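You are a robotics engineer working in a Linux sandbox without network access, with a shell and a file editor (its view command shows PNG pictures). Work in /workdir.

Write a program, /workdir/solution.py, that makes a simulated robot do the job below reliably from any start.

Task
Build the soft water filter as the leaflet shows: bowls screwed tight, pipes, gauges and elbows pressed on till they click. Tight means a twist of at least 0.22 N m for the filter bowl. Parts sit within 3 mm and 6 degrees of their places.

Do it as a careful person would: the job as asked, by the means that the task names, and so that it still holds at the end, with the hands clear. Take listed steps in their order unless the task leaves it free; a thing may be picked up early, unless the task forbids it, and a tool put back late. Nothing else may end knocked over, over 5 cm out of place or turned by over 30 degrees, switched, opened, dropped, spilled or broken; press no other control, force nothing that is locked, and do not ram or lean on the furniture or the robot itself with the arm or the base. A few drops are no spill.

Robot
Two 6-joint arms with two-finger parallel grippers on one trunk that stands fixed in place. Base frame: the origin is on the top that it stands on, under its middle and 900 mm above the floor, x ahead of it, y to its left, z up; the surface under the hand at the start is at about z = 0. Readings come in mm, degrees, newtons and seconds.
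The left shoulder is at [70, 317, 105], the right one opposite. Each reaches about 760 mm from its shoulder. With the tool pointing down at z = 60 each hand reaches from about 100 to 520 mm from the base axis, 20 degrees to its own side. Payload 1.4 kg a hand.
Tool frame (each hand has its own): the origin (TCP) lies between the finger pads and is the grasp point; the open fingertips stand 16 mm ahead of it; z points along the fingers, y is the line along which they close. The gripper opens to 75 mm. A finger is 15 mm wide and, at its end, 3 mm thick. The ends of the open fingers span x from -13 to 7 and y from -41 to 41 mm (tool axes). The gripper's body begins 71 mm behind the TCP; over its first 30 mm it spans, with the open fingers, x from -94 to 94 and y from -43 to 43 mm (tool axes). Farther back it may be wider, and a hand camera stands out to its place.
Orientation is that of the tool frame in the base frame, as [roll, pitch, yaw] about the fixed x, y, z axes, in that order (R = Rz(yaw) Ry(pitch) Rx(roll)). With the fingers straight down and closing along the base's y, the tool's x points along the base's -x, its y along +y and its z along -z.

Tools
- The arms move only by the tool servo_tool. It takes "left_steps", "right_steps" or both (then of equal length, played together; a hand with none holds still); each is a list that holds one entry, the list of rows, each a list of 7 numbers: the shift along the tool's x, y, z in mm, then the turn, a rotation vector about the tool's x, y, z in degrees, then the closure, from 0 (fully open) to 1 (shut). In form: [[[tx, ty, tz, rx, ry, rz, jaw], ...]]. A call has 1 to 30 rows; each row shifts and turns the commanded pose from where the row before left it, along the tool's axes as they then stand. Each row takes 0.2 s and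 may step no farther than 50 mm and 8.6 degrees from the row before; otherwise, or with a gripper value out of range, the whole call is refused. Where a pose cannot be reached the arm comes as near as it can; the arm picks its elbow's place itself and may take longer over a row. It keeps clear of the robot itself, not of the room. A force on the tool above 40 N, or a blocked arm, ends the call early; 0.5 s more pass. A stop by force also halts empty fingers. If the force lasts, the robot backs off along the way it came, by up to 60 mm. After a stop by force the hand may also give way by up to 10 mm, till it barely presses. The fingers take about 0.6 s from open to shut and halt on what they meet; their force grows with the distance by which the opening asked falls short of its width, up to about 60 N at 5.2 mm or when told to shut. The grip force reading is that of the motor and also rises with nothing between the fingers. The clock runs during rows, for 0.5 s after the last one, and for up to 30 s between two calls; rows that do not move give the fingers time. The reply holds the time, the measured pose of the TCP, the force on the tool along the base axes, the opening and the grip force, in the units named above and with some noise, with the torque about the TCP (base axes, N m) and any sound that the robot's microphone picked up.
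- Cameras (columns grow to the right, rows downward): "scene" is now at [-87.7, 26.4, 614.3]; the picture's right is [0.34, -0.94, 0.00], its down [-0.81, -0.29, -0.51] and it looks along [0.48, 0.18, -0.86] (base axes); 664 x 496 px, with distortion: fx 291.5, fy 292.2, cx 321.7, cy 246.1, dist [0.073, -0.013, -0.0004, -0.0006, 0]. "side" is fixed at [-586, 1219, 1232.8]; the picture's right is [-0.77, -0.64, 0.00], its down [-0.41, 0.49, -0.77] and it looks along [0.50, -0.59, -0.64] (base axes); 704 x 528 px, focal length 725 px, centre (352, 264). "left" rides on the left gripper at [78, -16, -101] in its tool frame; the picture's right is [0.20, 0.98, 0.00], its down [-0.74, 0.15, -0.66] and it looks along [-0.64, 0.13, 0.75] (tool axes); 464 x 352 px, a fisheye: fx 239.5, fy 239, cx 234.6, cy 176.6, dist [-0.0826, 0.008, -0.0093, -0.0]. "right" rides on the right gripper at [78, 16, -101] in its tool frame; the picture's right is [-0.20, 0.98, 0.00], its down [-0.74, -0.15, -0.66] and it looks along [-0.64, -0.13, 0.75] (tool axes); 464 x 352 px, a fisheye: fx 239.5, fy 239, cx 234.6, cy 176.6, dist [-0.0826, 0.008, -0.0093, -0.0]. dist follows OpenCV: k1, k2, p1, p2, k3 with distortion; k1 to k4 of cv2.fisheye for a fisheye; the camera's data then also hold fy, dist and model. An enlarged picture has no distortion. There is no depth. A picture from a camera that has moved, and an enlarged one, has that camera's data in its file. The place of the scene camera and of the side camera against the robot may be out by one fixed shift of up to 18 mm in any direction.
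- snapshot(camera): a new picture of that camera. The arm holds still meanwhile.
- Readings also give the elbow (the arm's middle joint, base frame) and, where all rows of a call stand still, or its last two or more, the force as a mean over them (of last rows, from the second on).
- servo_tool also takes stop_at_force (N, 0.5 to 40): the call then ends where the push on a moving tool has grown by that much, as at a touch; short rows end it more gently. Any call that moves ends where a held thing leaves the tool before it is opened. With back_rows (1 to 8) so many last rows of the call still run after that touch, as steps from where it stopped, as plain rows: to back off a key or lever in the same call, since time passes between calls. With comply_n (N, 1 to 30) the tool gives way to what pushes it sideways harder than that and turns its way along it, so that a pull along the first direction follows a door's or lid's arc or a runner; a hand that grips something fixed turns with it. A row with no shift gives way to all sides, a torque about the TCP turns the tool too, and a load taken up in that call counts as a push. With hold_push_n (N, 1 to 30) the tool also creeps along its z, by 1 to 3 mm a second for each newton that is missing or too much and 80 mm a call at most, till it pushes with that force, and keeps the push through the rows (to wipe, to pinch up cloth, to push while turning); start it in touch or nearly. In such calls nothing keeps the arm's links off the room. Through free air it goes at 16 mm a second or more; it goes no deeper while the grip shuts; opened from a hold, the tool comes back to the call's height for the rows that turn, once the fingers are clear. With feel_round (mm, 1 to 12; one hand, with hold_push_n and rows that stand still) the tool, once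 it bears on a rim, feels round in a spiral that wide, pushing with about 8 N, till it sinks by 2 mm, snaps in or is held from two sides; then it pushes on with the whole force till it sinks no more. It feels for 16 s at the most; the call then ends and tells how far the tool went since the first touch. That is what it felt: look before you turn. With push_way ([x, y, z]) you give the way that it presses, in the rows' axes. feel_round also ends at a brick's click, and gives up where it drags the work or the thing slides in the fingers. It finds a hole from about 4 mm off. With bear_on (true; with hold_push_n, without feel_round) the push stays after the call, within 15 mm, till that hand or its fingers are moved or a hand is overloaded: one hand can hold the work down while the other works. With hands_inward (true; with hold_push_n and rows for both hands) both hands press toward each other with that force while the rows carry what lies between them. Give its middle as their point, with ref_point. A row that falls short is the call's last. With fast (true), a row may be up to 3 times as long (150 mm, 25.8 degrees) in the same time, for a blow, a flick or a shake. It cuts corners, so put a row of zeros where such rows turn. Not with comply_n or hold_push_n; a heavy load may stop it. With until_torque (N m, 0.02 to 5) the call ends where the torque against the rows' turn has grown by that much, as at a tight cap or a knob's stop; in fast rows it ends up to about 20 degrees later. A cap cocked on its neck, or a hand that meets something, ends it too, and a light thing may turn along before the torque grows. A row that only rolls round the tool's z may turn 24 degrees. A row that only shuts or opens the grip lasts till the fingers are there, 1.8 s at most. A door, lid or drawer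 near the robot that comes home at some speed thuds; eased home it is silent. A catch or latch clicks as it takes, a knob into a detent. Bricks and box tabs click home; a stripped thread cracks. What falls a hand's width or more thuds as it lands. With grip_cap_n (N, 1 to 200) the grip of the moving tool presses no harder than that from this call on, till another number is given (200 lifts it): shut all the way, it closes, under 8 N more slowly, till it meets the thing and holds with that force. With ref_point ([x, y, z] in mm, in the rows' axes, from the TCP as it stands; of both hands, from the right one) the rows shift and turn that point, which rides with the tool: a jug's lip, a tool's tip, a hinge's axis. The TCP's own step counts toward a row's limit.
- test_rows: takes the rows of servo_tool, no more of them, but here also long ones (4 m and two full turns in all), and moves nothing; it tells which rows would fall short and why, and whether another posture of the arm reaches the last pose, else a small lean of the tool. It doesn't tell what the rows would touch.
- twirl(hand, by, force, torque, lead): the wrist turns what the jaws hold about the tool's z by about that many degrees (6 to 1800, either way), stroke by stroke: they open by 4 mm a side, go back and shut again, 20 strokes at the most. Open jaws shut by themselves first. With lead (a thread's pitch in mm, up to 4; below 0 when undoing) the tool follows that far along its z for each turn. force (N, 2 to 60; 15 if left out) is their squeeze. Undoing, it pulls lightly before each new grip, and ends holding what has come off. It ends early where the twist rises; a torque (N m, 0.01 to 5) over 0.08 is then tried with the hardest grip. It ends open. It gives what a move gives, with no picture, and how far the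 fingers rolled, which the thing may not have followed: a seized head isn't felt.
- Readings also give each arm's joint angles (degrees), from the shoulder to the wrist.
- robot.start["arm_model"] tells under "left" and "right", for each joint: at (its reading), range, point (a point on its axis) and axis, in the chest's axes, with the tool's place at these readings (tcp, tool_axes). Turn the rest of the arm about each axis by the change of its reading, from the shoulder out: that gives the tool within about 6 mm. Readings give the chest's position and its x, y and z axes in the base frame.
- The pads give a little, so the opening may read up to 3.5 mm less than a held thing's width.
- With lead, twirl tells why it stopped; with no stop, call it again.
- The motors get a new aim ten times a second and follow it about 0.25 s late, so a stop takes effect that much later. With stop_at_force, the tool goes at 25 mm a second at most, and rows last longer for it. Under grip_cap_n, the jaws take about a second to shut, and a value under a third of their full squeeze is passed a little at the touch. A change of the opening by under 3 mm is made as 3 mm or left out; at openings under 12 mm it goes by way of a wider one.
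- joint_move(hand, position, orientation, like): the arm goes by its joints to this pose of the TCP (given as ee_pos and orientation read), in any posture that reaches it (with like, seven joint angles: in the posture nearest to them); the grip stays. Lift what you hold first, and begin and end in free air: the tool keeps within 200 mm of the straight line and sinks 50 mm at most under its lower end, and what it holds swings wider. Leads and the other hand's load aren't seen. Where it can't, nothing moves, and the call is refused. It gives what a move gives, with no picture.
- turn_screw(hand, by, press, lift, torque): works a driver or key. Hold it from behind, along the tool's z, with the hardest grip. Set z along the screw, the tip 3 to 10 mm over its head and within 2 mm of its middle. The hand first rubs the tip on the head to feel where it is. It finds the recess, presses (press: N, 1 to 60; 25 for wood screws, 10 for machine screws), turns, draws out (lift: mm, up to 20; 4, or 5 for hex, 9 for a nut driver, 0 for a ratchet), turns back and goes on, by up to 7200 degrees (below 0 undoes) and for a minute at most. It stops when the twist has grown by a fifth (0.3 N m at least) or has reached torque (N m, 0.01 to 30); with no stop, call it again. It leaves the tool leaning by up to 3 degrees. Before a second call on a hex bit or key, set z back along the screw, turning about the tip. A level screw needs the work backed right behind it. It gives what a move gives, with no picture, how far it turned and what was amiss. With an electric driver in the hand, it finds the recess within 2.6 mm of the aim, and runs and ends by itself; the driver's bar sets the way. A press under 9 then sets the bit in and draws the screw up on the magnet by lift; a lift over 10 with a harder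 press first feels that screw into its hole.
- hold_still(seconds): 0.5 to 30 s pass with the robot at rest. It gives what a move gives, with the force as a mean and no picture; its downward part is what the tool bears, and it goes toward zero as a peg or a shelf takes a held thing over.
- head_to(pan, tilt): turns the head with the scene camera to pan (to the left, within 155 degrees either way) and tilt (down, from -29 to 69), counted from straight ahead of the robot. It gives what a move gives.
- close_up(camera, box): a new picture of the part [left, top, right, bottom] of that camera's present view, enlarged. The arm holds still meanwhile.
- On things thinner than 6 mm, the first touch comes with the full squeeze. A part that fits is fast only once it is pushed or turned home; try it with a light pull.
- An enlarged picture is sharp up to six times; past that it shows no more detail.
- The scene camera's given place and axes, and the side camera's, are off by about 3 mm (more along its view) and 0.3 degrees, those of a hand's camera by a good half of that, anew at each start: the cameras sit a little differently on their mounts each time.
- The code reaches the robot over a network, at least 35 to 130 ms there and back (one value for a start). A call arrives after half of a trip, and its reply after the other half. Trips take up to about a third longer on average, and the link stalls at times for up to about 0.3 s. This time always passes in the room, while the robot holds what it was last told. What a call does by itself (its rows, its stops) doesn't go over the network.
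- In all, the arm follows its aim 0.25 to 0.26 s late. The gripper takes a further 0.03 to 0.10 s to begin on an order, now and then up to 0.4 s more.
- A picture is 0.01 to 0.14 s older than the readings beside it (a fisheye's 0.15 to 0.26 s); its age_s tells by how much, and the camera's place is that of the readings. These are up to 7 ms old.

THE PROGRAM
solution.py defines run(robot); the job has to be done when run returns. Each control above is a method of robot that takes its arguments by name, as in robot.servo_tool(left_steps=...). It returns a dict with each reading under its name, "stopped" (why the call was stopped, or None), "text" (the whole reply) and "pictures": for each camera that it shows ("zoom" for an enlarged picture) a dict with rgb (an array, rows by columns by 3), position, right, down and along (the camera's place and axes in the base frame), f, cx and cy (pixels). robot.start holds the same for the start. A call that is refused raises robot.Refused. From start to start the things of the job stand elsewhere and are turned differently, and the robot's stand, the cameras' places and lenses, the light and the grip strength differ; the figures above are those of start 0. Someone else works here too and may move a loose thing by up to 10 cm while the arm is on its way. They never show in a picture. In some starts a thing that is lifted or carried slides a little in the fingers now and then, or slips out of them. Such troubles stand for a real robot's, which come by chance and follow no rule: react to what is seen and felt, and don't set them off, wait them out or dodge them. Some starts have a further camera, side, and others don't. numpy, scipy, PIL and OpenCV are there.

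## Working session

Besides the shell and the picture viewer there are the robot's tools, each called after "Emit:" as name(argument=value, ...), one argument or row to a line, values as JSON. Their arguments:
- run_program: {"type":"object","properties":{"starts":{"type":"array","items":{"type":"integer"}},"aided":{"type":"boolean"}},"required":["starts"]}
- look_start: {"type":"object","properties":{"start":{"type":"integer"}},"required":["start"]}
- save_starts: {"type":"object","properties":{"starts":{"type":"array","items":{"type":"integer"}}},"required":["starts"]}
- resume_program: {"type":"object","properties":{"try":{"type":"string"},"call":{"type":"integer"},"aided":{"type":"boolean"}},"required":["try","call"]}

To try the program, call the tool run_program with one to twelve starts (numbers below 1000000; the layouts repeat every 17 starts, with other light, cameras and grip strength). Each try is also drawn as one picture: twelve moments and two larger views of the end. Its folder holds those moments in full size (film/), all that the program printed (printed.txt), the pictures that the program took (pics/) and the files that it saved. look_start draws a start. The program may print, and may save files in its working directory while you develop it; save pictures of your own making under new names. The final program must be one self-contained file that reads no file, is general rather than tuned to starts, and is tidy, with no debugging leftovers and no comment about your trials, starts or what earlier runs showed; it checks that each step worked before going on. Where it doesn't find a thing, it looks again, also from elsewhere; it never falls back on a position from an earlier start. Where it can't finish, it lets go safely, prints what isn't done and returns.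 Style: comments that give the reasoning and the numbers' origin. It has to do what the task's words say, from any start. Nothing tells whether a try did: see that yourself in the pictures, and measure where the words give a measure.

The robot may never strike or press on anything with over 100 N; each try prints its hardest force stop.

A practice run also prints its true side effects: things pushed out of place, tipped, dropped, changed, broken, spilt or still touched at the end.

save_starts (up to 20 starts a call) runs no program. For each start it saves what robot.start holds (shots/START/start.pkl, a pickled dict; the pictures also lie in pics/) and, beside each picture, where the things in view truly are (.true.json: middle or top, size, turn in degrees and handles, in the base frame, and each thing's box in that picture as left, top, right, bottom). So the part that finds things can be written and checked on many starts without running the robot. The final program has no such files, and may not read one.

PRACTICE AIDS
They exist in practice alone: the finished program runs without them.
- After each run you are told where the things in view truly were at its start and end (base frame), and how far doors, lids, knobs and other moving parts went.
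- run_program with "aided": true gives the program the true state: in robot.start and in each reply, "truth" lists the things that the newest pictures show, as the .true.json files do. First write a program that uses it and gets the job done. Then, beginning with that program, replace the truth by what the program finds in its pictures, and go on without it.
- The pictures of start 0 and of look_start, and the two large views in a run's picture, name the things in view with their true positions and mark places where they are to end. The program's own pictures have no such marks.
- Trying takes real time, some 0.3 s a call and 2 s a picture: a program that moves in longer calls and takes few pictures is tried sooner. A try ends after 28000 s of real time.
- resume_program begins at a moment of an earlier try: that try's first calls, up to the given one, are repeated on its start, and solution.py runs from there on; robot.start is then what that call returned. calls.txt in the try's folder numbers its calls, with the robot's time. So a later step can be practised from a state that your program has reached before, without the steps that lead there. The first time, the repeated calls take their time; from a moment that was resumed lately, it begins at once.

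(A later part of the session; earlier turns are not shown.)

```bash
cd /workdir && cat dev/src/b_shapes.py dev/src/c_vision.py
```

```text
# ---------------------------------------------------------------------------
# Shapes. Sizes were measured on enlarged pictures of the kit and the gripper.
# ---------------------------------------------------------------------------

class Solid:
    """A convex body, for telling what is hidden and what is in the way."""

    def __init__(self, points):
        self.points = np.asarray(points, float)
        self.hull = ConvexHull(self.points)
        planes = np.unique(self.hull.equations.round(4), axis=0)
        self.normals, self.offsets = planes[:, :3].T, planes[:, 3]

    def skin(self, spacing=5.0):
        """Points along the body's edges."""
        ends = self.points[self.hull.simplices[:, [[0, 1], [1, 2], [2, 0]]].reshape(-1, 2)]
        points = np.vstack([np.linspace(a, b, int(np.linalg.norm(b - a) / spacing) + 2) for a, b in ends])
        return points[np.unique((points // spacing), axis=0, return_index=True)[1]]

    def distance(self, points):
        """Never more than the true distance; negative inside."""
        return (points @ self.normals + self.offsets).max(-1)

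    def hides(self, eye, points, margin):
        """Which lines of sight pass through the body, grown by the margin."""
        near = eye @ self.normals + self.offsets - margin
        fall = near - (points @ self.normals + self.offsets - margin)
        fall[np.abs(fall) < 1e-9] = 1e-9
        crossing = near / fall
        enters = np.where(fall > 0, crossing, 0).max(-1)
        return enters < np.where(fall < 0, crossing, 1).min(-1).clip(max=1)


def circle(count):
    angles = np.linspace(0, 2 * np.pi, count, endpoint=False)
    return np.c_[np.cos(angles), np.sin(angles), 0 * angles]


def box(x, y, z):
    return Solid(list(itertools.product(x, y, z)))


def drum(profile, frame=np.eye(4)):
    """The convex body that (radius, height) pairs sweep about the frame's z."""
    return Solid(apply(frame, np.vstack([r * circle(20) + z * UP for r, z in profile])))


def edges(points, along, outward, colour):
    """Edge samples, one a row: place, direction, the side away from `colour`, its number."""
    rows = np.empty((len(points), 10))
    rows[:, :3], rows[:, 3:6], rows[:, 6:9] = points, along, outward
    rows[:, 9] = list(COLOURS).index(colour)
    return rows


class Lathe:
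    """A turned surface. The profile runs up its outside as (radius, height, colour from here on).

    A change of colour shows as an edge inside the outline.
    """

    def __init__(self, profile, frame=np.eye(4), count=48, closed=False):
        self.frame, self.count, self.closed = frame, count, closed
        self.corners = np.array([corner[:2] for corner in profile], float)
        self.colours = [corner[2] for corner in profile]
        runs = np.roll(self.corners, -1, 0) - self.corners
        self.lengths, self.runs = np.linalg.norm(runs, axis=1), unit(runs)
        self.faces = len(profile) - (not closed)

    def solid(self):
        return drum([corner for corner in self.corners if corner[0]], self.frame)

    def outline(self, eye):
        """The edges seen from the eye, before asking what hides them."""
        eye = apply(inverse(self.frame), eye)
        radial, rows = circle(self.count), []
        around = np.cross(UP, radial)
        for i in range(self.faces):
            (r, z), (dr, dz), colour = self.corners[i], self.runs[i], self.colours[i]
            if dz > 0.3 and self.lengths[i] > 2:
                # Where the line of sight grazes this cone.
                cosine = (r + dr * (eye[2] - z) / dz) / (np.hypot(*eye[:2]) + 1e-9)
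                count = int(np.clip(self.lengths[i] * self.count / 60, 2, 20))
                runs = (np.arange(count)[:, None] + 0.5) * self.lengths[i] / count
                for side in (-1, 1) if abs(cosine) < 1 else ():
                    angle = heading(eye) * RAD + side * np.arccos(cosine)
                    out = np.array([np.cos(angle), np.sin(angle), 0])
                    along = dr * out + dz * UP
                    rows.append(edges(r * out + z * UP + runs * along, along, out, colour))
            if r == 0 or not (i or self.closed):
                continue
            # The rim between this face and the one before it.
            (br, bz), before = self.runs[i - 1], self.colours[i - 1]
            points = r * radial + z * UP
            lower, upper = bz * radial - br * UP, dz * radial - dr * UP
            sees_lower = ((eye - points) * lower).sum(1) > 0
            sees_upper = ((eye - points) * upper).sum(1) > 0
            convex = br * dz - bz * dr > 1e-6
            onward = (br + dr) * radial + (bz + dz) * UP
            for chosen, outward, inside in (
                    (sees_lower & ~sees_upper & convex, lower + upper, before),
                    (sees_upper & ~sees_lower & convex, lower + upper, colour),
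                    (sees_lower & sees_upper & (before != colour), -onward, colour)):
                rows.append(edges(points[chosen], around[chosen], outward[chosen], inside))
        rows = np.vstack(rows)
        rows[:, :9] = (rows[:, :9].reshape(-1, 3) @ self.frame[:3, :3].T).reshape(-1, 9)
        rows[:, :3] += self.frame[:3, 3]
        return rows


class Shape:
    """A part: its origin is the middle of its mouth, with z up when it is fitted.

    core: points that show the part's colour from wherever they are seen.
    period: the turn about z after which it looks the same, 0 if it is round.
    """

    def __init__(self, colour, lathes, solids, core, period=0, opaque=True):
        self.colour, self.lathes, self.solids, self.core = colour, lathes, solids, core
        self.period, self.opaque = period, opaque
        self.skin = np.vstack([solid.skin() for solid in solids])
        self.corners = np.vstack([solid.points for solid in solids])
        self.height = self.corners[:, 2].max()
        self.middle = self.height / 2 * UP
        self.radius = np.linalg.norm(self.corners - self.middle, axis=1).max()

    def outline(self, eye):
        rows = np.vstack([lathe.outline(eye) for lathe in self.lathes])
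        for solid in self.solids if self.opaque else ():
            rows = rows[~solid.hides(eye, rows[:, :3], -0.25)]
        return rows


def tube(radius, low, high, chamfer, colour):
    """The profile of a chamfered cylinder."""
    return [(0, low, colour), (radius - chamfer, low, colour), (radius, low + chamfer, colour),
            (radius, high - chamfer, colour), (radius - chamfer, high, colour), (0, high, colour)]


def body(profile, frame=np.eye(4)):
    return drum([corner[:2] for corner in profile if corner[0]], frame)


def hoops(radius, heights, count=6):
    return np.vstack([radius * circle(count) + z * UP for z in heights])


def make_ring():
    section = (26.75, 2.5) + 2.58 * (circle(8) @ turn(22.5 * UP))[:, :2]
    lathe = Lathe([(*corner, "red") for corner in section], count=64, closed=True)
    return Shape("red", [lathe], [drum([(29, 0), (29, 5)])], hoops(26.7, [2.5], 24), opaque=False)


def make_cartridge(colour):
    foot, head = tube(18.95, 0, 5, 1, colour), tube(18.95, 70, 75, 1, colour)
    side = [(18.4, 5, colour), (18.4, 70, colour)]
    return Shape(colour, [Lathe(foot[:4]), Lathe(side), Lathe(head[2:])],
                 [body(tube(18.5, 0, 75, 0.8, colour))], hoops(14, [4, 26, 49, 71]))


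def make_bowl():
    collar = [(0, 0, "navy"), (27.9, 0, "navy"), (28.3, 0.4, "navy"), (28.3, 11.5, "navy")]
    glass = [(27.5, 11.5, "glass"), (27.5, 79, "glass")]
    cap = [(0, 79.2, "navy"), (28, 79.2, "navy"), (28, 88, "navy"), (24, 92, "navy"), (0, 92, "navy")]
    return Shape("navy", [Lathe(collar), Lathe(glass), Lathe(cap)],
                 [body(collar), body(glass), body(cap)], np.vstack([hoops(23, [86], 12), hoops(10, [86])]))


def make_gauge():
    socket, case = tube(8.9, 0, 16, 0.6, "brass"), tube(16.9, 20, 36, 1.5, "steel")
    case.insert(5, (14.85, 36, "white"))
    return Shape("white", [Lathe(socket[:4]), Lathe(case)],
                 [drum([(9, 0), (9, 20)]), body(case)], np.vstack([hoops(11, [36], 12), hoops(5, [36])]))


def make_post(height, colour, y=0):
    """An upright of a pipe."""
    profile = [(0, 0), (8.45, 0), (8.95, 0.5), (8.95, height - 1), (7.95, height), (0, height)]
    return Lathe([(*corner, colour) for corner in profile], pose(y * Y_AXIS))


def make_link():
    bar = Lathe(tube(6.95, -8, 8, 0, "grey")[2:4], pose((0, 0, 23), turn((-90, 0, 0))))
    lathes = [make_post(32, "grey", -16), make_post(32, "grey", 16), bar]
    core = np.vstack([hoops(6, [4, 16, 28], 4) + y * Y_AXIS for y in (-16, 16)] + [hoops(4, [23], 4)])
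    return Shape("grey", lathes, [lathe.solid() for lathe in lathes], core, period=180)


def make_elbow(colour):
    """The spout points along y."""
    spout = Lathe(tube(5.5, 7, 24, 0.6, colour)[2:], pose((0, 0, 25), turn((-90, 0, 0))))
    lathes = [make_post(34, colour), spout]
    core = np.vstack([hoops(6, [4, 16, 30], 4)] + [hoops(2, [25], 3) + y * Y_AXIS for y in (15, 20)])
    return Shape(colour, lathes, [lathe.solid() for lathe in lathes], core, period=360)


class BlockShape:
    """The origin is the middle of the top; x points to the necks and y to the inlet."""

    colour = "white"
    THICKNESS, FILLET = 30, 5.2
    NECKS = [np.array([32., y, 0]) for y in (90, 0, -90)]  # sediment, carbon, resin
    NECK_HEIGHT, SPIGOT_HEIGHT = 13, 22
    NIPPLES = [np.array([-46., y, 0]) for y in (140, 98, 60, 28, -28, -60, -98, -140)]
    NIPPLE_HEIGHT = 13.6

    def __init__(self):
        nipple = [(3.9, 0, "brass"), (3.9, self.NIPPLE_HEIGHT - 1.4, "brass"),
                  (2.5, self.NIPPLE_HEIGHT, "brass"), (0, self.NIPPLE_HEIGHT, "brass")]
        self.lathes = [Lathe([(5, 0, "white")] + nipple, pose(at), 20) for at in self.NIPPLES]
        self.slab = box((-70, 70), (-160, 160), (-self.THICKNESS, 0))
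        self.studs = [body(nipple, pose(at)) for at in self.NIPPLES]
        for at in self.NECKS:
            self.studs += [drum([(23.2, 0), (23.2, self.NECK_HEIGHT)], pose(at)),
                           drum([(5, 0), (5, self.SPIGOT_HEIGHT)], pose(at))]
        self.skin = np.vstack([solid.skin() for solid in [self.slab] + self.studs])
        # For hiding, the slab is lower, so that it doesn't hide what lies on it.
        self.solids = [box((-70, 70), (-160, 160), (-self.THICKNESS, -4))] + self.studs
        self.core = np.array(list(itertools.product((-60, -28, 60), range(-148, 149, 37), [0])), float)
        rows, radial = [], circle(24)
        for neck in self.NECKS:
            label = np.array([-7.8, neck[1], 0])
            for side in (-1, 1):
                rows.append(edges(label + side * 5.45 * X_AXIS + np.outer(range(-24, 25, 4), Y_AXIS),
                                  Y_AXIS, -side * X_AXIS, "white"))
                rows.append(edges(label + side * 25.9 * Y_AXIS + np.outer(range(-4, 5, 2), X_AXIS),
                                  X_AXIS, -side * Y_AXIS, "white"))
            rows.append(edges(neck + 20.35 * radial + self.NECK_HEIGHT * UP,
                              np.cross(UP, radial), -radial, "white"))
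        self.marks = np.vstack(rows)

    def outline(self, eye):
        rows = [self.marks] + [lathe.outline(eye) for lathe in self.lathes]
        for out, along, half, length in ((X_AXIS, Y_AXIS, 70, 150), (Y_AXIS, X_AXIS, 160, 60)):
            for outward in (out, -out):
                # The line of sight grazes the rounded edge, unless it sees the side below.
                axis = outward * (half - self.FILLET) - self.FILLET * UP
                normal = unit(np.cross(along, axis - eye))
                normal *= np.sign(normal @ outward)
                if normal[2] > 0.05:
                    runs = np.outer(range(-length, length + 1, 6), along)
                    rows.append(edges(axis + self.FILLET * normal + runs, along, normal, "white"))
        rows = np.vstack(rows)
        for solid in self.studs:
            rows = rows[~solid.hides(eye, rows[:, :3], -0.25)]
        return rows


# A ring comes on a rack of two short bars, which stick out from under it.
RACK_HEIGHT = 7
RACK = np.vstack([box((side * 19, side * 33), (-4, 4), (0, RACK_HEIGHT)).skin(3) for side in (1, -1)])


class Fingertips:
    """The outline of the open fingers as their own camera sees them, in tool axes."""

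    def __init__(self):
        back, rows = np.arange(1.5, 24, 1.5), []  # distances from the tip
        for mirror in np.array([(1, 1, 1), (1, -1, 1)]):
            inner = np.c_[-3 - 1.05 * back + 0.009 * back ** 2, 37.5 + 0 * back, 16 - back]
            outer = np.c_[7.5 + 0 * back, 39.87 + 0.18 * back, 16 - back]
            tip = np.array([(7, y, 15.7) for y in (38.2, 38.5, 38.8, 39.1)])
            rows += [edges(inner * mirror, (1, 0, 1), (-1, 0, 1), "black"),
                     edges(outer * mirror, mirror * (0, -0.18, 1), mirror * Y_AXIS, "black"),
                     edges(tip * mirror, Y_AXIS, UP, "black")]
        self.rows = np.vstack(rows)

    def outline(self, _eye):
        return self.rows


# A finger's cross-sections: (z, x of its back, x of its front, its thickness), in tool axes.
FINGER = [(16, -3, 7, 3), (-4, -23, 8, 7), (-24, -42, 9, 14), (-44, -70, 10, 23), (-62, -94, 11, 28)]
FINGER_SOLIDS = [Solid([(x, y, z) for z, back, front, thickness in pair
                        for x in (back, front) for y in (0, thickness)])
                 for pair in zip(FINGER, FINGER[1:])]
# The palm, the wrist's barrel, and the camera on its stalk, which stands to either side.
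BODY_SOLIDS = [box((-94, 12), (-45, 45), (-100, -60)), box((-78, -10), (-34, 34), (-240, -100)),
               box((-10, 70), (-24, 24), (-135, -105)), box((62, 96), (-32, 32), (-126, -88))]
# The camera's line of sight to the grasp point, ending short of what is held.
SIGHT = Solid([(78, y, -101) for y in (-16, 16)] + [(x, y, -20) for x in (12, 40) for y in (-22, 22)])


def finger_frames(tool, opening):
    return [tool @ pose((0, side * opening / 2, 0), np.diag([1., side, 1])) for side in (1, -1)]


def hand_solids(tool, opening):
    """The gripper as (pose, solids) pairs."""
    return [(frame, FINGER_SOLIDS) for frame in finger_frames(tool, opening)] + [(tool, BODY_SOLIDS)]


def finger_solids(tool, opening):
    """What the hand's own camera sees of the gripper."""
    return hand_solids(tool, opening)[:2] + [(tool, BODY_SOLIDS[:1])]


# ---------------------------------------------------------------------------
# Vision: fitting a shape's outline to pictures
# ---------------------------------------------------------------------------

# Colours once the block is balanced to grey: the middle and half the range of log(R/G),
# the same of log(B/G), and the least and the most brightness (0 to 255).
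COLOURS = {
    "red": (1.0, 0.3, -0.3, 0.2, 25, 255),
    "orange": (0.53, 0.15, -0.76, 0.28, 45, 255),
    "brass": (0.38, 0.2, -0.6, 0.35, 20, 255),
    "green": (-0.7, 0.35, -0.64, 0.25, 25, 255),
    "blue": (-0.52, 0.35, 0.57, 0.2, 35, 255),
    "navy": (-0.33, 0.22, 0.33, 0.15, 12, 110),
    "glass": (0, 0.2, 0, 0.25, 30, 190),
    "white": (0.02, 0.07, -0.03, 0.09, 110, 255),
    "grey": (0, 0.05, 0.02, 0.07, 40, 160),
    "black": (0.02, 0.12, -0.01, 0.12, 0, 45),
    "board": (0.2, 0.13, -0.22, 0.17, 15, 170),
    "steel": (0.12, 0.2, -0.15, 0.25, 35, 255),
}


def likeness(rgb, colour):
    """How well pixels match a colour, from 0 to 1."""
    red, red_range, blue, blue_range, least, most = COLOURS[colour]
    logs = np.log(np.maximum(rgb, 0) + 8)  # the 8 calms the noise of dark pixels
    level = np.log(np.maximum(rgb, 0).mean(-1) + 8)
    dim = np.maximum(np.log(least + 8) - level, level - np.log(most + 8)).clip(min=0)
    off = (((logs[..., 0] - logs[..., 1] - red) / red_range) ** 2
           + ((logs[..., 2] - logs[..., 1] - blue) / blue_range) ** 2 + (dim / 0.15) ** 2)
    return 1 / (1 + (off / 2) ** 2)


def sample(image, pixels):
    """Reads an image at a two-dimensional array of pixel positions."""
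    pixels = pixels.astype(np.float32)
    return cv2.remap(image, pixels[..., 0], pixels[..., 1], cv2.INTER_LINEAR,
                     borderMode=cv2.BORDER_REPLICATE)


def camera_pose(picture):
    """The camera's pose as the robot reports it (its axes come rounded)."""
    left, _, right = np.linalg.svd(np.array([picture[k] for k in ("right", "down", "along")]).T)
    return pose(picture["position"], left @ right)


class View:
    """A picture together with the best estimate of its camera's pose."""

    def __init__(self, picture, frame, balance=1.0):
        self.picture, self.frame = picture, frame
        self.image = cv2.GaussianBlur((picture["rgb"] * balance).astype(np.float32), (0, 0), 0.8)
        self.size = np.array(self.image.shape[1::-1])

    def project(self, points):
        data = self.picture
        x, y, z = np.moveaxis(apply(inverse(self.frame), points), -1, 0)
        if data.get("model") == "fisheye":
            radius = np.hypot(x, y) + 1e-9
            angle = np.arctan2(radius, z).clip(max=1.35)  # the polynomial folds back further out
            scale = angle * np.polyval([*data["dist"][::-1], 1], angle ** 2) / radius
            x, y = x * scale, y * scale
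        else:
            x, y = x / np.maximum(z, 1), y / np.maximum(z, 1)
            if "dist" in data:
                k1, k2, p1, p2, k3 = data["dist"]
                square = np.minimum(x * x + y * y, 3)
                scale = 1 + square * (k1 + square * (k2 + square * k3))
                x, y = (x * scale + 2 * p1 * x * y + p2 * (square + 2 * x * x),
                        y * scale + 2 * p2 * x * y + p1 * (square + 2 * y * y))
        pixels = np.stack([data["f"] * x + data["cx"], data.get("fy", data["f"]) * y + data["cy"]], -1)
        return pixels - 0.5  # the camera's data count from the first pixel's corner

    def shows(self, points, border=4):
        pixels = self.project(points)
        ahead = unit(points - self.frame[:3, 3]) @ self.frame[:3, 2]
        # The fisheye's image circle ends 60 degrees off its axis.
        return ((pixels > border) & (pixels < self.size - border)).all(-1) & (ahead > 0.52)


def hidden(eye, points, bodies, margin=1.5):
    """Which points lie behind any of the (pose, solids) pairs."""
    result = np.zeros(len(points), bool)
    for frame, solids in bodies:
        back = np.linalg.inv(frame)
        local_eye, local = apply(back, eye), apply(back, points)
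        for solid in solids:
            result |= solid.hides(local_eye, local, margin)
    return result


class Outline:
    """A shape's visible edge samples in one view, and how they move with its pose."""

    def __init__(self, view, frame, rows):
        rows = rows[view.shows(apply(frame, rows[:, :3]))]
        self.view, self.rows, self.colours = view, rows, rows[:, 9].astype(int)
        points = apply(frame, rows[:, :3])
        self.pixels = view.project(points)
        slope = np.stack([view.project(points + 0.1 * axis) - self.pixels for axis in np.eye(3)], -1) * 10
        along = np.einsum("nij,nj->ni", slope, rows[:, 3:6] @ frame[:3, :3].T)
        outward = np.einsum("nij,nj->ni", slope, rows[:, 6:9] @ frame[:3, :3].T)
        normals = unit(along[:, ::-1] * (-1, 1))
        self.normals = normals * np.sign((normals * outward).sum(1, keepdims=True))
        self.scale = np.linalg.norm(slope, axis=(1, 2)) / np.sqrt(2)  # pixels per mm
        self.motion = np.concatenate([slope, np.cross((points - frame[:3, 3])[:, None], slope) * RAD], -1)

    def match(self, rgb):
        """The likeness of readings (one row a sample) to each sample's own colour."""
        result = np.zeros(rgb.shape[:-1])
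        for number in np.unique(self.colours):
            chosen = self.colours == number
            result[chosen] = likeness(rgb[chosen], list(COLOURS)[number])
        return result

    def rough_step(self, covariance):
        """The step within the covariance that best lays the outline over edges of its colours.

        Each sample scores a grid of shifts once; thousands of poses then cost one look-up each.
        """
        view, half = self.view, 16
        drift = np.sqrt(np.einsum("nij,jk,nik->n", self.motion, covariance, self.motion) / 2)
        cell = max(1.0, 3 * np.median(drift) / half)
        image = cv2.GaussianBlur(view.image, (0, 0), 0.6 * cell)
        grid = np.stack(np.meshgrid(*[np.arange(-half, half + 1)] * 2, indexing="ij"), -1).reshape(-1, 2)
        keep = slice(None, None, len(self.pixels) // 250 + 1)
        part = self.subset(keep)
        places = part.pixels[:, None] + cell * grid
        across = max(2, 1.5 * cell) * part.normals[:, None]
        inner, outer = sample(image, places - across), sample(image, places + across)
        contrast = np.linalg.norm(inner - outer, axis=-1)
        inside, outside = part.match(inner), part.match(outer)
        scores = contrast / (contrast + 25) * (0.3 + 0.7 * inside) + 0.5 * (inside - outside)
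        root, random = np.linalg.cholesky(covariance), np.random.default_rng(0)
        motion = part.motion @ root / cell
        tries, rows = random.normal(0, 1.3, (3000, 6)), np.arange(len(scores))
        for width in (0.5, 0.3, 0.2, 0.1, 0.05):
            cells = np.rint(np.tensordot(tries, motion, (1, 2))).astype(int).clip(-half, half) + half
            merit = scores[rows, cells[..., 0] * (2 * half + 1) + cells[..., 1]].mean(1)
            best = tries[np.argsort(0.004 * (tries ** 2).sum(1) - merit)[:15]]
            tries = np.vstack([best, np.repeat(best, 60, 0) + random.normal(0, width, (900, 6))])
        return root @ best[0]

    def subset(self, chosen):
        part = object.__new__(Outline)
        part.__dict__ = {name: value if name == "view" else value[chosen]
                         for name, value in self.__dict__.items()}
        return part

    def nearest_edges(self, reach):
        """For each sample the best edge within reach (mm): offset (pixels), weight, colour match."""
        reach = np.maximum(reach * self.scale, 1.6)[:, None]
        half = 2 * int(reach.max() + 4)
        offsets = np.arange(-half, half + 1) / 2
        rgb = sample(self.view.image, self.pixels[:, None] + offsets[:, None] * self.normals[:, None])
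        contrast = np.linalg.norm(np.roll(rgb, 2, 1) - np.roll(rgb, -2, 1), axis=-1)
        inside = np.roll(self.match(rgb), 5, 1)
        before, after = np.roll(contrast, 1, 1), np.roll(contrast, -1, 1)
        peak = (contrast >= before) & (contrast > after) & (np.abs(offsets) <= reach)
        # A contrast of 6 levels over two pixels is the least that stands out from the grain.
        merit = peak * (contrast > 6) * contrast / (contrast + 20) * (0.3 + 0.7 * inside)
        best = (np.arange(len(rgb)), (merit * np.exp(-(offsets / reach) ** 2)).argmax(1))
        bend = np.minimum(before - 2 * contrast + after, -1e-6)[best]
        offset = offsets[best[1]] + 0.5 * np.clip((before - after)[best] / (2 * bend), -0.5, 0.5)
        return offset, np.minimum(1, 2 * merit[best]), inside[:, half]


class Fit:
    """A shape's pose in pictures taken from one place, given a guess and its covariance.

    frame, covariance: the result. information: what the pictures alone tell.
    support: the share of the visible outline that lies on edges; colour: that has its colour;
    seen: the share of the outline that is visible at all.
    """

    def __init__(self, views, shape, guess, covariance, bodies=(), rough=True):
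        self.views, self.shape, self.bodies = views, shape, bodies
        self.frame, self.covariance, self.information = guess, covariance, np.zeros((6, 6))
        self.support = self.colour = self.seen = self.quality = self.count = 0
        outlines = self.outlines()
        if not outlines:
            return
        if rough:
            self.frame = nudged(guess, outlines[0].rough_step(covariance))
        for reach in (3, 2, 1.2, 0.8, 0.6):
            outlines = self.outlines()
            if not outlines:
                return
            offset, weight, colour = np.hstack([line.nearest_edges(reach) for line in outlines])
            motion = np.vstack([np.einsum("ni,nij->nj", line.normals, line.motion) for line in outlines])
            scale = np.concatenate([line.scale for line in outlines])
            # An edge is placed to 0.3 pixels, the model to 0.1 mm. Neighbours err alike, so all
            # the samples together count as no more than 40. Blur can also swell the whole outline,
            # which would pass for nearness: that swelling is a seventh unknown.
            noise = np.hypot(0.3, 0.1 * scale)
            motion = np.c_[motion, 0.5 * noise]
            prior = np.eye(7)
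            prior[:6, :6] = np.linalg.inv(covariance)
            trust = weight * min(1, 40 / len(weight)) / noise ** 2
            strayed, step = np.r_[difference(self.frame, guess), 0], np.zeros(7)
            for width in np.array([0.6, 0.4, 0.25, 0.25]) * reach:
                share = trust / (1 + ((offset - motion @ step) / np.maximum(width * scale, noise)) ** 2) ** 2
                normal = motion.T * share @ motion + prior
                step = np.linalg.solve(normal, motion.T * share @ offset - prior @ strayed)
            self.frame = nudged(self.frame, step[:6])
        self.covariance = np.linalg.inv(normal)[:6, :6]
        self.information = np.linalg.inv(self.covariance) - prior[:6, :6]
        on_edge = (weight > 0.15) & (np.abs(offset - motion @ step) < np.maximum(0.9, 0.35 * scale))
        self.support, self.colour, self.count = on_edge.mean(), colour.mean(), on_edge.sum()
        self.quality = self.support * (0.3 + 0.7 * self.colour) * min(1, self.seen / 0.5)

    def outlines(self):
        eye = self.views[0].frame[:3, 3]
        rows = self.shape.outline(apply(inverse(self.frame), eye))
        visible = rows[~hidden(eye, apply(self.frame, rows[:, :3]), self.bodies)]
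        outlines = [Outline(view, self.frame, visible) for view in self.views]
        self.seen = max(len(line.rows) for line in outlines) / len(rows)
        return [line for line in outlines if len(line.rows) >= 12]


class Ground:
    """A view laid onto level planes, so that a shape's colour can be sought everywhere at once."""

    def __init__(self, view, low, high, cell=2.0):
        self.view, self.cell, self.pixels, self.layers = view, cell, {}, {}
        self.grid = np.stack(np.meshgrid(np.arange(low[0], high[0], cell), np.arange(low[1], high[1], cell),
                                         [0], indexing="ij"), -1)[:, :, 0]
        self.image = cv2.GaussianBlur(view.image, (0, 0), 0.8)
        self.matches = {}

    def layer(self, height, colour):
        """The likeness to a colour of what is seen in line with each cell."""
        height = 3 * round(height / 3)
        if height not in self.pixels:
            points = self.grid + height * UP
            self.pixels[height] = self.view.project(points).astype(np.float32), self.view.shows(points, 1)
        if colour not in self.matches:
            self.matches[colour] = likeness(self.image, colour).astype(np.float32)
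        if (height, colour) not in self.layers:
            pixels, shown = self.pixels[height]
            self.layers[height, colour] = sample(self.matches[colour], pixels) * shown
        return self.layers[height, colour]

    def spots(self, shape, rests, size):
        """Poses at which the shape's core has its colour and the surroundings don't, best first.

        rests: its possible poses at x = y = 0. size: the width of the surroundings.
        """
        best, which = np.zeros(self.grid.shape[:2], np.float32), np.zeros(self.grid.shape[:2], int)
        for number, rest in enumerate(rests):
            score = sum(np.roll(self.layer(z, shape.colour), (-round(x / self.cell), -round(y / self.cell)), (0, 1))
                        for x, y, z in apply(rest, shape.core)) / len(shape.core)
            score = cv2.blur(score, (3, 3)) - 0.8 * cv2.blur(score, (int(size / self.cell),) * 2)
            which[score > best] = number
            best = np.maximum(best, score)
        apart = np.ones((int(size / self.cell / 4) * 2 + 1,) * 2)
        cells = np.argwhere((best == cv2.dilate(best, apart)) & (best > 0.22))
        cells = sorted(map(tuple, cells), key=lambda cell: -best[cell])
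        return [pose(self.grid[cell]) @ rests[which[cell]] for cell in cells]


SHAPES = {
    "ring": make_ring(),
    "sediment cartridge": make_cartridge("white"),
    "carbon cartridge": make_cartridge("black"),
    "resin cartridge": make_cartridge("orange"),
    "bowl": make_bowl(),
    "link pipe": make_link(),
    "gauge": make_gauge(),
    "inlet elbow": make_elbow("blue"),
    "outlet elbow": make_elbow("green"),
}
BLOCK, FINGERTIPS = BlockShape(), Fingertips()
```

```bash
cd /workdir && cat dev/src/e_bench.py dev/src/f_plan.py
```

```text
# ---------------------------------------------------------------------------
# The bench: what is where
# ---------------------------------------------------------------------------

class Seat:
    """A part's place on the block; `entry` is the height at which its mouth meets its guide."""

    def __init__(self, name, kind, place, entry, spin=0):
        self.name, self.kind, self.entry = name, kind, entry
        self.local = pose(place, turn(spin * UP))
        # Push fits take 6 to 30 N; rings, cartridges and bowls only have to be set down.
        self.force = 0 if kind in ("ring", "bowl") or kind.endswith("cartridge") else 32
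        self.part = self.plan = None
        self.fast = False  # whether the part has clicked home or is screwed tight
        self.done, self.twists = False, []


THREAD = 7.7  # a bowl that is set on its neck stands this far over its seat


def leaflet():
    """The seats in the leaflet's order. Tall parts go on from the far end, past no neighbours."""
    stages = list(zip(("sediment", "carbon", "resin"), BLOCK.NECKS))
    nipples, stud = BLOCK.NIPPLES, BLOCK.NIPPLE_HEIGHT
    bowl_entry = SHAPES["resin cartridge"].height
    return ([Seat(f"{name} sealing ring", "ring", neck, 7) for name, neck in stages]
            + [Seat(f"{name} cartridge", f"{name} cartridge", neck, BLOCK.SPIGOT_HEIGHT)
               for name, neck in stages[::-1]]
            + [Seat(f"{name} bowl", "bowl", neck + 5 * UP, bowl_entry - 5) for name, neck in stages[::-1]]
            + [Seat("first link pipe", "link pipe", (nipples[2] + nipples[3]) / 2, stud),
               Seat("second link pipe", "link pipe", (nipples[4] + nipples[5]) / 2, stud),
               Seat("inlet gauge", "gauge", nipples[1], stud),
               Seat("outlet gauge", "gauge", nipples[6], stud),
               Seat("inlet elbow", "inlet elbow", nipples[0], stud),
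               Seat("outlet elbow", "outlet elbow", nipples[7], stud, spin=180)])


class Part:
    """A part as it was last seen. One that stands on the board is known to be upright."""

    def __init__(self, kind, frame):
        self.kind, self.shape, self.frame, self.upright = kind, SHAPES[kind], frame, True

    @property
    def top(self):
        return apply(self.frame, self.shape.corners)[:, 2].max()

    @property
    def middle(self):
        return apply(self.frame, self.shape.middle)


class Bench:
    """The block, the parts found so far and the two arms. Its frame is the scene camera's, made level."""

    def __init__(self, robot):
        self.robot, self.seats, self.parts, self.racks = robot, leaflet(), [], []
        self.arms = [Arm(robot, side) for side in ("left", "right")]
        self.block = self.scene = self.area = None
        self.scene_error, self.scene_balance = np.eye(4), np.ones(3)

    @property
    def board(self):
        return self.block[2, 3] - BLOCK.THICKNESS

    def place_of(self, seat):
        return self.block @ seat.local

    def loose(self, kind=None):
        """The parts that are neither held nor on their seats."""
        busy = [seat.part for seat in self.seats] + [arm.part for arm in self.arms]
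        return [part for part in self.parts if part not in busy and kind in (None, part.kind)]

    def missing(self, kind):
        return sum(seat.kind == kind for seat in self.seats) - sum(part.kind == kind for part in self.parts)

    def forget(self, part):
        self.parts.remove(part)
        for seat in self.seats:
            if seat.part is part:
                seat.part, seat.fast, seat.done = None, False, False

    def mark_area(self):
        """The outline of the space that the kit and the arms' feet take up, as half-planes."""
        points = [apply(self.block, BLOCK.slab.points)] + [arm.base + 150 * circle(8) for arm in self.arms]
        points += [apply(part.frame, part.shape.corners) for part in self.parts]
        self.area = ConvexHull(np.vstack(points)[:, :2]).equations

    def bodies(self, without=None):
        """All that may hide a thing, as (pose, solids) pairs."""
        result = [] if without is BLOCK else [(self.block, BLOCK.solids)]
        for arm in self.arms:
            result += finger_solids(arm.tool, arm.width)
            if arm.part:
                arm.part.frame = arm.tool @ arm.held
        return result + [(part.frame, part.shape.solids) for part in self.parts
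                         if part is not without and part.shape.opaque]

    # ----- the scene camera

    def scene_view(self, points=None, border=0.0):
        picture = take_picture(self.robot, "scene", self.scene, points, border)
        view = View(picture, self.scene_error @ camera_pose(picture), self.scene_balance)
        if points is None:
            self.scene = view
        return view

    def find_block(self):
        """Seeks the block all over the scene picture. Gives its pose, or None."""
        view = self.scene_view()
        # Its top lies about 40 mm over the surface that the robot stands on.
        rests = [pose(40 * UP, turn(angle * UP)) for angle in range(-90, 90, 6)]
        spots = Ground(view, (50, -650), (750, 800), cell=5).spots(BLOCK, rests, 300)[:6]
        fits = [Fit([view], BLOCK, spun(spot, flip), spread(10, 8, 0.3, 3))
                for spot in spots for flip in (0, 180)]
        best = max(fits, key=lambda fit: fit.support * fit.seen, default=None)
        if best is None or best.support < 0.65:
            return None
        near = self.scene_view(apply(best.frame, BLOCK.slab.points), 15)
        fit = Fit([near], BLOCK, best.frame, spread(3, 4, 0.3, 1))
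        self.scene_balance = self.scene_balance * white_balance(near, fit.frame, [])
        return fit.frame if fit.support > 0.6 else None

    def anchor(self, seen):
        """Fixes the bench's frame: the block is level, whatever tilt the scene camera gave it."""
        self.block = pose(seen[:3, 3], turn(heading(seen[:3, 0]) * UP))
        self.scene_error = self.block @ inverse(seen)

    # ----- the hand cameras

    def sight_block(self, arm, view=None):
        """Corrects the arm by a picture of the block. Gives the fit."""
        view = view or arm.views([arm.picture()])[0]
        doubt = arm.doubt(self.block[:3, 3]) + spread(0.5, 0.5, 0.1, 0.2)
        fit = Fit([view], BLOCK, self.block, doubt, self.bodies(BLOCK))
        fit.good = fit.support > 0.6 and fit.count > 40
        trace("  block", arm.side, lever(arm.tool[:3, 3] - self.block[:3, 3]) @ difference(fit.frame, self.block), fit)
        if fit.good:
            arm.learn(fit, self.block)
        return fit

    def close_view(self, arm, part, border=8.0):
        return arm.views([arm.picture(apply(part.frame, part.shape.corners), border)])[0]

    # ----- finding parts

    def rests(self, kind):
        """The ways in which a part may rest, with its middle over the origin."""
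        shape = SHAPES[kind]
        spins = range(0, shape.period or 1, 20)
        heights = (0, RACK_HEIGHT) if kind == "ring" else (0,)
        return [spun(pose((self.board + height) * UP, self.block[:3, :3]), spin)
                for height in heights for spin in spins]

    def detect(self, views, kinds=SHAPES):
        """Adds the missing parts of these kinds that the views show, the clearest first."""
        low, high = self.block[:2, 3] - (240, 620), self.block[:2, 3] + (260, 620)
        found = []
        for view in views:
            ground, bodies = Ground(view, low, high), self.bodies()
            for kind in filter(self.missing, kinds):
                shape = SHAPES[kind]
                spots = [spot for spot in ground.spots(shape, self.rests(kind), 3 * shape.radius)
                         if not self.taken(Part(kind, spot)) and self.grounded(Part(kind, spot), view)]
                for spot in spots[:self.missing(kind) + 2]:
                    fit = Fit([view], shape, spot, spread(3, 3 if kind == "ring" else 1, 0.7, 10), bodies)
                    found.append((fit.quality * min(1, fit.seen / 0.8) ** 0.5, Part(kind, fit.frame)))
                    trace("  try", kind, fit.frame[:3, 3], fit, level=2)
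        for quality, part in sorted(found, key=lambda item: -item[0]):
            if quality > 0.5 and self.missing(part.kind) and not self.taken(part):
                self.parts.append(part)
                trace("  found", part.kind, part.frame[:3, 3], round(quality, 2))

    def grounded(self, part, view):
        """Whether the board shows round a supposed part, as it doesn't round a picture on the leaflet."""
        points = (part.shape.radius + 6) * circle(24) + (*part.middle[:2], self.board)
        points = points[view.shows(points)]
        return len(points) > 6 and likeness(sample(view.image, view.project(points)[None]), "board").mean() > 0.3

    def taken(self, part):
        """Whether a supposed part would overlap the block or a known part."""
        core = apply(part.frame, part.shape.core)
        for frame, solids in [(self.block, [BLOCK.slab])] + [(p.frame, p.shape.solids) for p in self.parts]:
            local = apply(inverse(frame), np.vstack([core, core.mean(0)]))
            if min(solid.distance(local).min() for solid in solids) < -1:
                return True
        return False

    def scan_scene(self, kinds=SHAPES):
        """Looks over the bench in three overlapping close-ups."""
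        known = list(self.parts)
        self.detect([self.scene_view(self.block[:3, 3] + box((-150, 170), (y - 200, y + 200), (-30, 30)).points)
                     for y in (330, 0, -330)], kinds)
        for part in self.parts:
            if part.kind == "ring" and part not in known:
                self.find_rack(part)

    def find_rack(self, ring):
        """Tells from a close-up whether a ring lies on a rack, and which way the pale bars run."""
        view = self.scene_view(apply(ring.frame, ring.shape.corners), 12)
        seen = Fit([view], ring.shape, ring.frame, spread(3, 3, 0.5, 0.01), self.bodies(ring)).frame[:3, 3]
        tops = seen + np.einsum("r,aj->arj", (-31.5, -20.5, 20.5, 31.5), circle(120)[:60])
        pale = np.log(sample(view.image, view.project(tops)).min(-1) + 8)
        # A bar is 8 mm wide: 15 to 21 degrees to either side of it the dark board shows.
        stands_out = sum(np.roll(pale.mean(1), k) - np.roll(pale.mean(1), 6 * np.sign(k) + k) for k in (-1, 1)) / 2
        height = RACK_HEIGHT if stands_out.max() > 0.15 else 0
        ray = seen - view.frame[:3, 3]
        ring.frame = pose(seen + ray * (self.board + height - seen[2]) / ray[2])
        trace("  rack", seen, ring.frame[:3, 3], 3 * stands_out.argmax(), stands_out.max(), np.sort(stands_out)[-12])
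        if height:
            self.racks.append(spun(raised(ring.frame, -height), 3 * stands_out.argmax()))


def white_balance(view, block, bodies):
    """The gains that make the block's top a neutral grey."""
    points = apply(block, BLOCK.core)
    points = points[view.shows(points) & ~hidden(view.frame[:3, 3], points, bodies)]
    if len(points) < 6:
        return np.ones(3)
    white = np.median(sample(view.image, view.project(points)[None])[0], axis=0)
    return white.mean() / white


# ---------------------------------------------------------------------------
# Planning: which hand takes a part, how, and by which way
# ---------------------------------------------------------------------------

class Grip:
    """One way to hold a part. frame: the tool's pose in the part's frame."""

    def __init__(self, tip, reach, yaw, pitch, width, offset=0.0, cost=0.0):
        """tip: how high over the part's mouth the fingers end; offset: along the part's y.

        The part's axis passes through the middle of the pads at `reach` over the fingers' end.
        """
        # Leaning makes the front corner, at x = 7 and z = 16, the lowest point of a finger.
        sine, cosine = abs(np.sin(pitch * RAD)), np.cos(pitch * RAD)
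        behind = min(5.5, 1.3 * reach / (sine + cosine))
        pad = 7 - behind, 0, 16 - (reach - behind * sine) / cosine
        self.frame = hand_pose(offset * Y_AXIS + (tip + reach) * UP, yaw, pitch) @ inverse(pose(pad))
        self.mouth = inverse(self.frame)[:3, 3]  # in the tool's frame
        self.pitch, self.width, self.force, self.sink = pitch, width, 200, 0.0
        self.over = np.eye(4)  # the part's pose in its seat's frame when it is let go
        # At 12 degrees of lean a downward push runs through the soft wrist's axis.
        self.cost = cost + ((pitch - 12) / 25) ** 2

    def fits(self, width):
        """Whether the fingers hold the part; the pads give by up to 3.5 mm."""
        return max(1.0, self.width - 6) < width < self.width + 2.5


def ring_grip(side, pitch, tip):
    """The ring squashes at a touch, so it is pinched by its wall.

    The inner finger then cannot pass the neck's rim. Instead the ring is tipped till its far
    side hooks behind the neck, and falls the rest of the way.
    """
    wall = side * 26.75
    grip = Grip(tip, 2.5 - tip, 0, pitch, 5, wall, cost=4 * (tip > 0))
    grip.force, grip.sink = 15, 1.5 * (tip > 0)
    grip.over = pose((0, wall, BLOCK.NECK_HEIGHT + 2 - tip), turn(side * 11 * X_AXIS)) @ pose(-wall * Y_AXIS)
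    return grip


# Nearly upright, so that the hand can go far round the bowl.
SCREW_GRIP = Grip(70, 8, 0, 6, 56.5)


def grips(kind):
    pitches = (0, 8, 15, 22, 30, 38, 45)
    if kind == "ring":
        # On its rack the fingers can pass the ring; on the board they cannot.
        return [ring_grip(side, pitch, tip) for side in (1, -1) for pitch in pitches for tip in (-2.5, 0.3)]
    if kind == "bowl":
        return [Grip(68, 8, 0, pitch, 56.5) for pitch in pitches]
    if kind == "gauge":
        return [Grip(20, 7, 0, pitch, 34) for pitch in pitches]
    if kind == "link pipe":
        return [Grip(11, 8, 0, pitch, 50) for pitch in pitches]
    if kind.endswith("elbow"):  # across the body, or from the body to the spout's end
        return [Grip(13, 8, yaw, pitch, *size) for pitch in pitches
                for yaw, size in ((90, (18,)), (270, (18,)), (0, (33, 7.5, 0.5)), (180, (33, 7.5, 0.5)))]
    return [Grip(48, 8, 0, pitch, 37) for pitch in pitches]


class Option:
    """A pose of a hand, with its joint readings and its cost."""

    def __init__(self, tool, joints, cost):
        self.tool, self.joints, self.cost = tool, joints, cost


class Plan:
    def __init__(self, arm, part, grip, pick, place):
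        self.arm, self.part, self.grip, self.pick, self.place = arm, part, grip, pick, place
        self.cost = grip.cost + pick.cost + place.cost
        if part.kind == "gauge":  # carried without a turn, its dial still reads from the front
            self.cost += 3 * (abs(difference(place.tool, pick.tool)[5]) > 5)


class Space:
    """What one arm has to keep clear of, as things stand."""

    FAR = 30.0  # gaps beyond this all count the same

    def __init__(self, bench, arm, without=None):
        self.bench, self.arm = bench, arm
        clouds = [apply(bench.block, BLOCK.skin)] + [apply(rack, RACK) for rack in bench.racks]
        clouds += [apply(part.frame, part.shape.skin) for part in bench.parts if part not in (without, arm.part)]
        for other in bench.arms:
            if other is not arm and other.parked:
                clouds += [apply(frame, solid.points) for frame, solids in hand_solids(other.tool, other.opening)
                           for solid in solids]
        self.cloud, self.into_block = np.vstack(clouds), inverse(bench.block)

    def gap(self, bodies):
        """The least distance from any of the (pose, solids) pairs to the things on the bench."""
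        gap = self.FAR
        for frame, solids in bodies:
            local = (self.cloud - frame[:3, 3]) @ frame[:3, :3]
            for solid in solids:
                corners = apply(frame, solid.points)
                gap = min(gap, corners[:, 2].min() - self.bench.board,
                          BLOCK.slab.distance(apply(self.into_block, corners)).min())
                near = ((local > solid.points.min(0) - gap) & (local < solid.points.max(0) + gap)).all(1)
                if near.any():
                    gap = min(gap, solid.distance(local[near]).min())
        return gap

    def gap_at(self, joints):
        """The gap of the hand and of what it holds."""
        arm, tool = self.arm, self.arm.tool_at(joints)
        bodies = hand_solids(tool, max(arm.opening, arm.width))
        return self.gap(bodies + [(tool @ arm.held, arm.part.shape.solids)] if arm.part else bodies)

    def overhang(self, bodies):
        """How far the hand sticks out past the kit, where other things may stand unmeasured."""
        corners = np.vstack([apply(frame, solid.points) for frame, solids in bodies for solid in solids])
        return max(0, (corners[:, :2] @ self.bench.area[:, :2].T + self.bench.area[:, 2]).max())

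    def option(self, tool, openings, lift, force=0.0, point=None):
        """Rates a pose of the hand that is reached from `lift` mm above; None if it is ruled out."""
        arm = self.arm
        outward = tool[:3, 3] - arm.base
        # The wrist rolls 118 degrees either way, and the arm is 760 mm long.
        if np.linalg.norm(outward[:2]) > 680 or unit(outward[:2]) @ (tool[1, 1], -tool[0, 1]) < -0.6:
            return None
        hand = hand_solids(tool, openings[0])
        gap = self.gap(hand + hand_solids(tool, openings[1])[:2])
        joints = arm.solve(tool) if gap > 0 else None
        above = None if joints is None else arm.solve(raised(tool, lift), joints)
        if above is None:
            return None
        aims = [joints, above] + ([joints + arm.stretch(joints, force, point)] if force else [])
        room, foot = min(map(arm.room, aims)), min(map(arm.foot_gap, aims))
        if room < 0.5 or foot < 2:
            return None
        cost = sum((weight * max(0, 1 - margin / ample)) ** 2
                   for margin, ample, weight in ((gap, 12, 2), (room, 11, 1.6), (foot, 20, 2)))
        cost += (self.overhang(hand) / 20) ** 2 + (joints[5] / 110) ** 2 + 2 * (self.gap([(tool, [SIGHT])]) < 0)
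        cost += (max(0, 50 - above[2]) / 15) ** 2  # a nearly straight arm creeps and steers badly
        return Option(tool, joints, cost)

    def options(self, frame, period, relative, *needs):
        """The usable poses of the hand relative to a part, turned in any way that looks the same."""
        options = [self.option(spun(frame, spin) @ relative, *needs) for spin in range(0, 360, period or 15)]
        return list(filter(None, options))

    def leg(self, start, end):
        """A way between two postures: the wrist turns evenly while the tool goes straight, or round the foot."""
        arm = self.arm
        first, last = arm.chain(start)[0][:3, 3], arm.chain(end)[0][:3, 3]
        count = int(max(np.linalg.norm(last - first) / 15, np.abs(end - start).max() / 6)) + 1
        path = []
        for share in np.arange(1, count + 1) / count:
            joints, place = start + share * (end - start), first + share * (last - first)
            wanted = min(15, arm.foot_gap(start) + 50 * share, arm.foot_gap(end) + 50 * (1 - share))
            for number in range(6):
                if number > 1:
                    place += unit((place - arm.base) * (1, 1, 0)) * max(0, wanted - arm.foot_gap(joints))
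                tool, pivots, axes = arm.chain(joints)
                slope = arm.jacobian(tool[:3, 3], pivots, axes)[:3, :3]
                joints[:3] += np.linalg.solve(slope.T @ slope + 0.05 * np.eye(3), slope.T @ (place - tool[:3, 3]))
            path.append(joints.clip(arm.limits[:, 0] + 0.5, arm.limits[:, 1] - 0.5))
        return path

    def route(self, end):
        """Up, across and down to a posture, no higher than it takes to pass everything by 15 mm."""
        arm = self.arm
        ends = [(joints, arm.tool_at(joints)) for joints in (arm.joints, end)]
        needed = min(15, self.gap_at(arm.joints) - 1, self.gap_at(end) - 1)
        best, best_gap = None, -np.inf
        for top in max(tool[2, 3] for _, tool in ends) + np.arange(0, 200, 15):
            first, second = [arm.nearest(raised(tool, top - tool[2, 3]), joints, 0.2, 1.5) for joints, tool in ends]
            across = self.leg(first, second)
            path = self.leg(arm.joints, first) + across + self.leg(second, end)
            gap = min(map(self.gap_at, across)) - 15
            if gap >= 0 or gap > best_gap:
                gap = min(gap, min(map(self.gap_at, path)) - needed)
            if gap > best_gap:
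                best, best_gap = path, gap
            if gap >= 0:
                break
        trace("  route top", top, "gap", best_gap, "needed", needed, level=1 if best_gap < 0 else 2)
        return best
```

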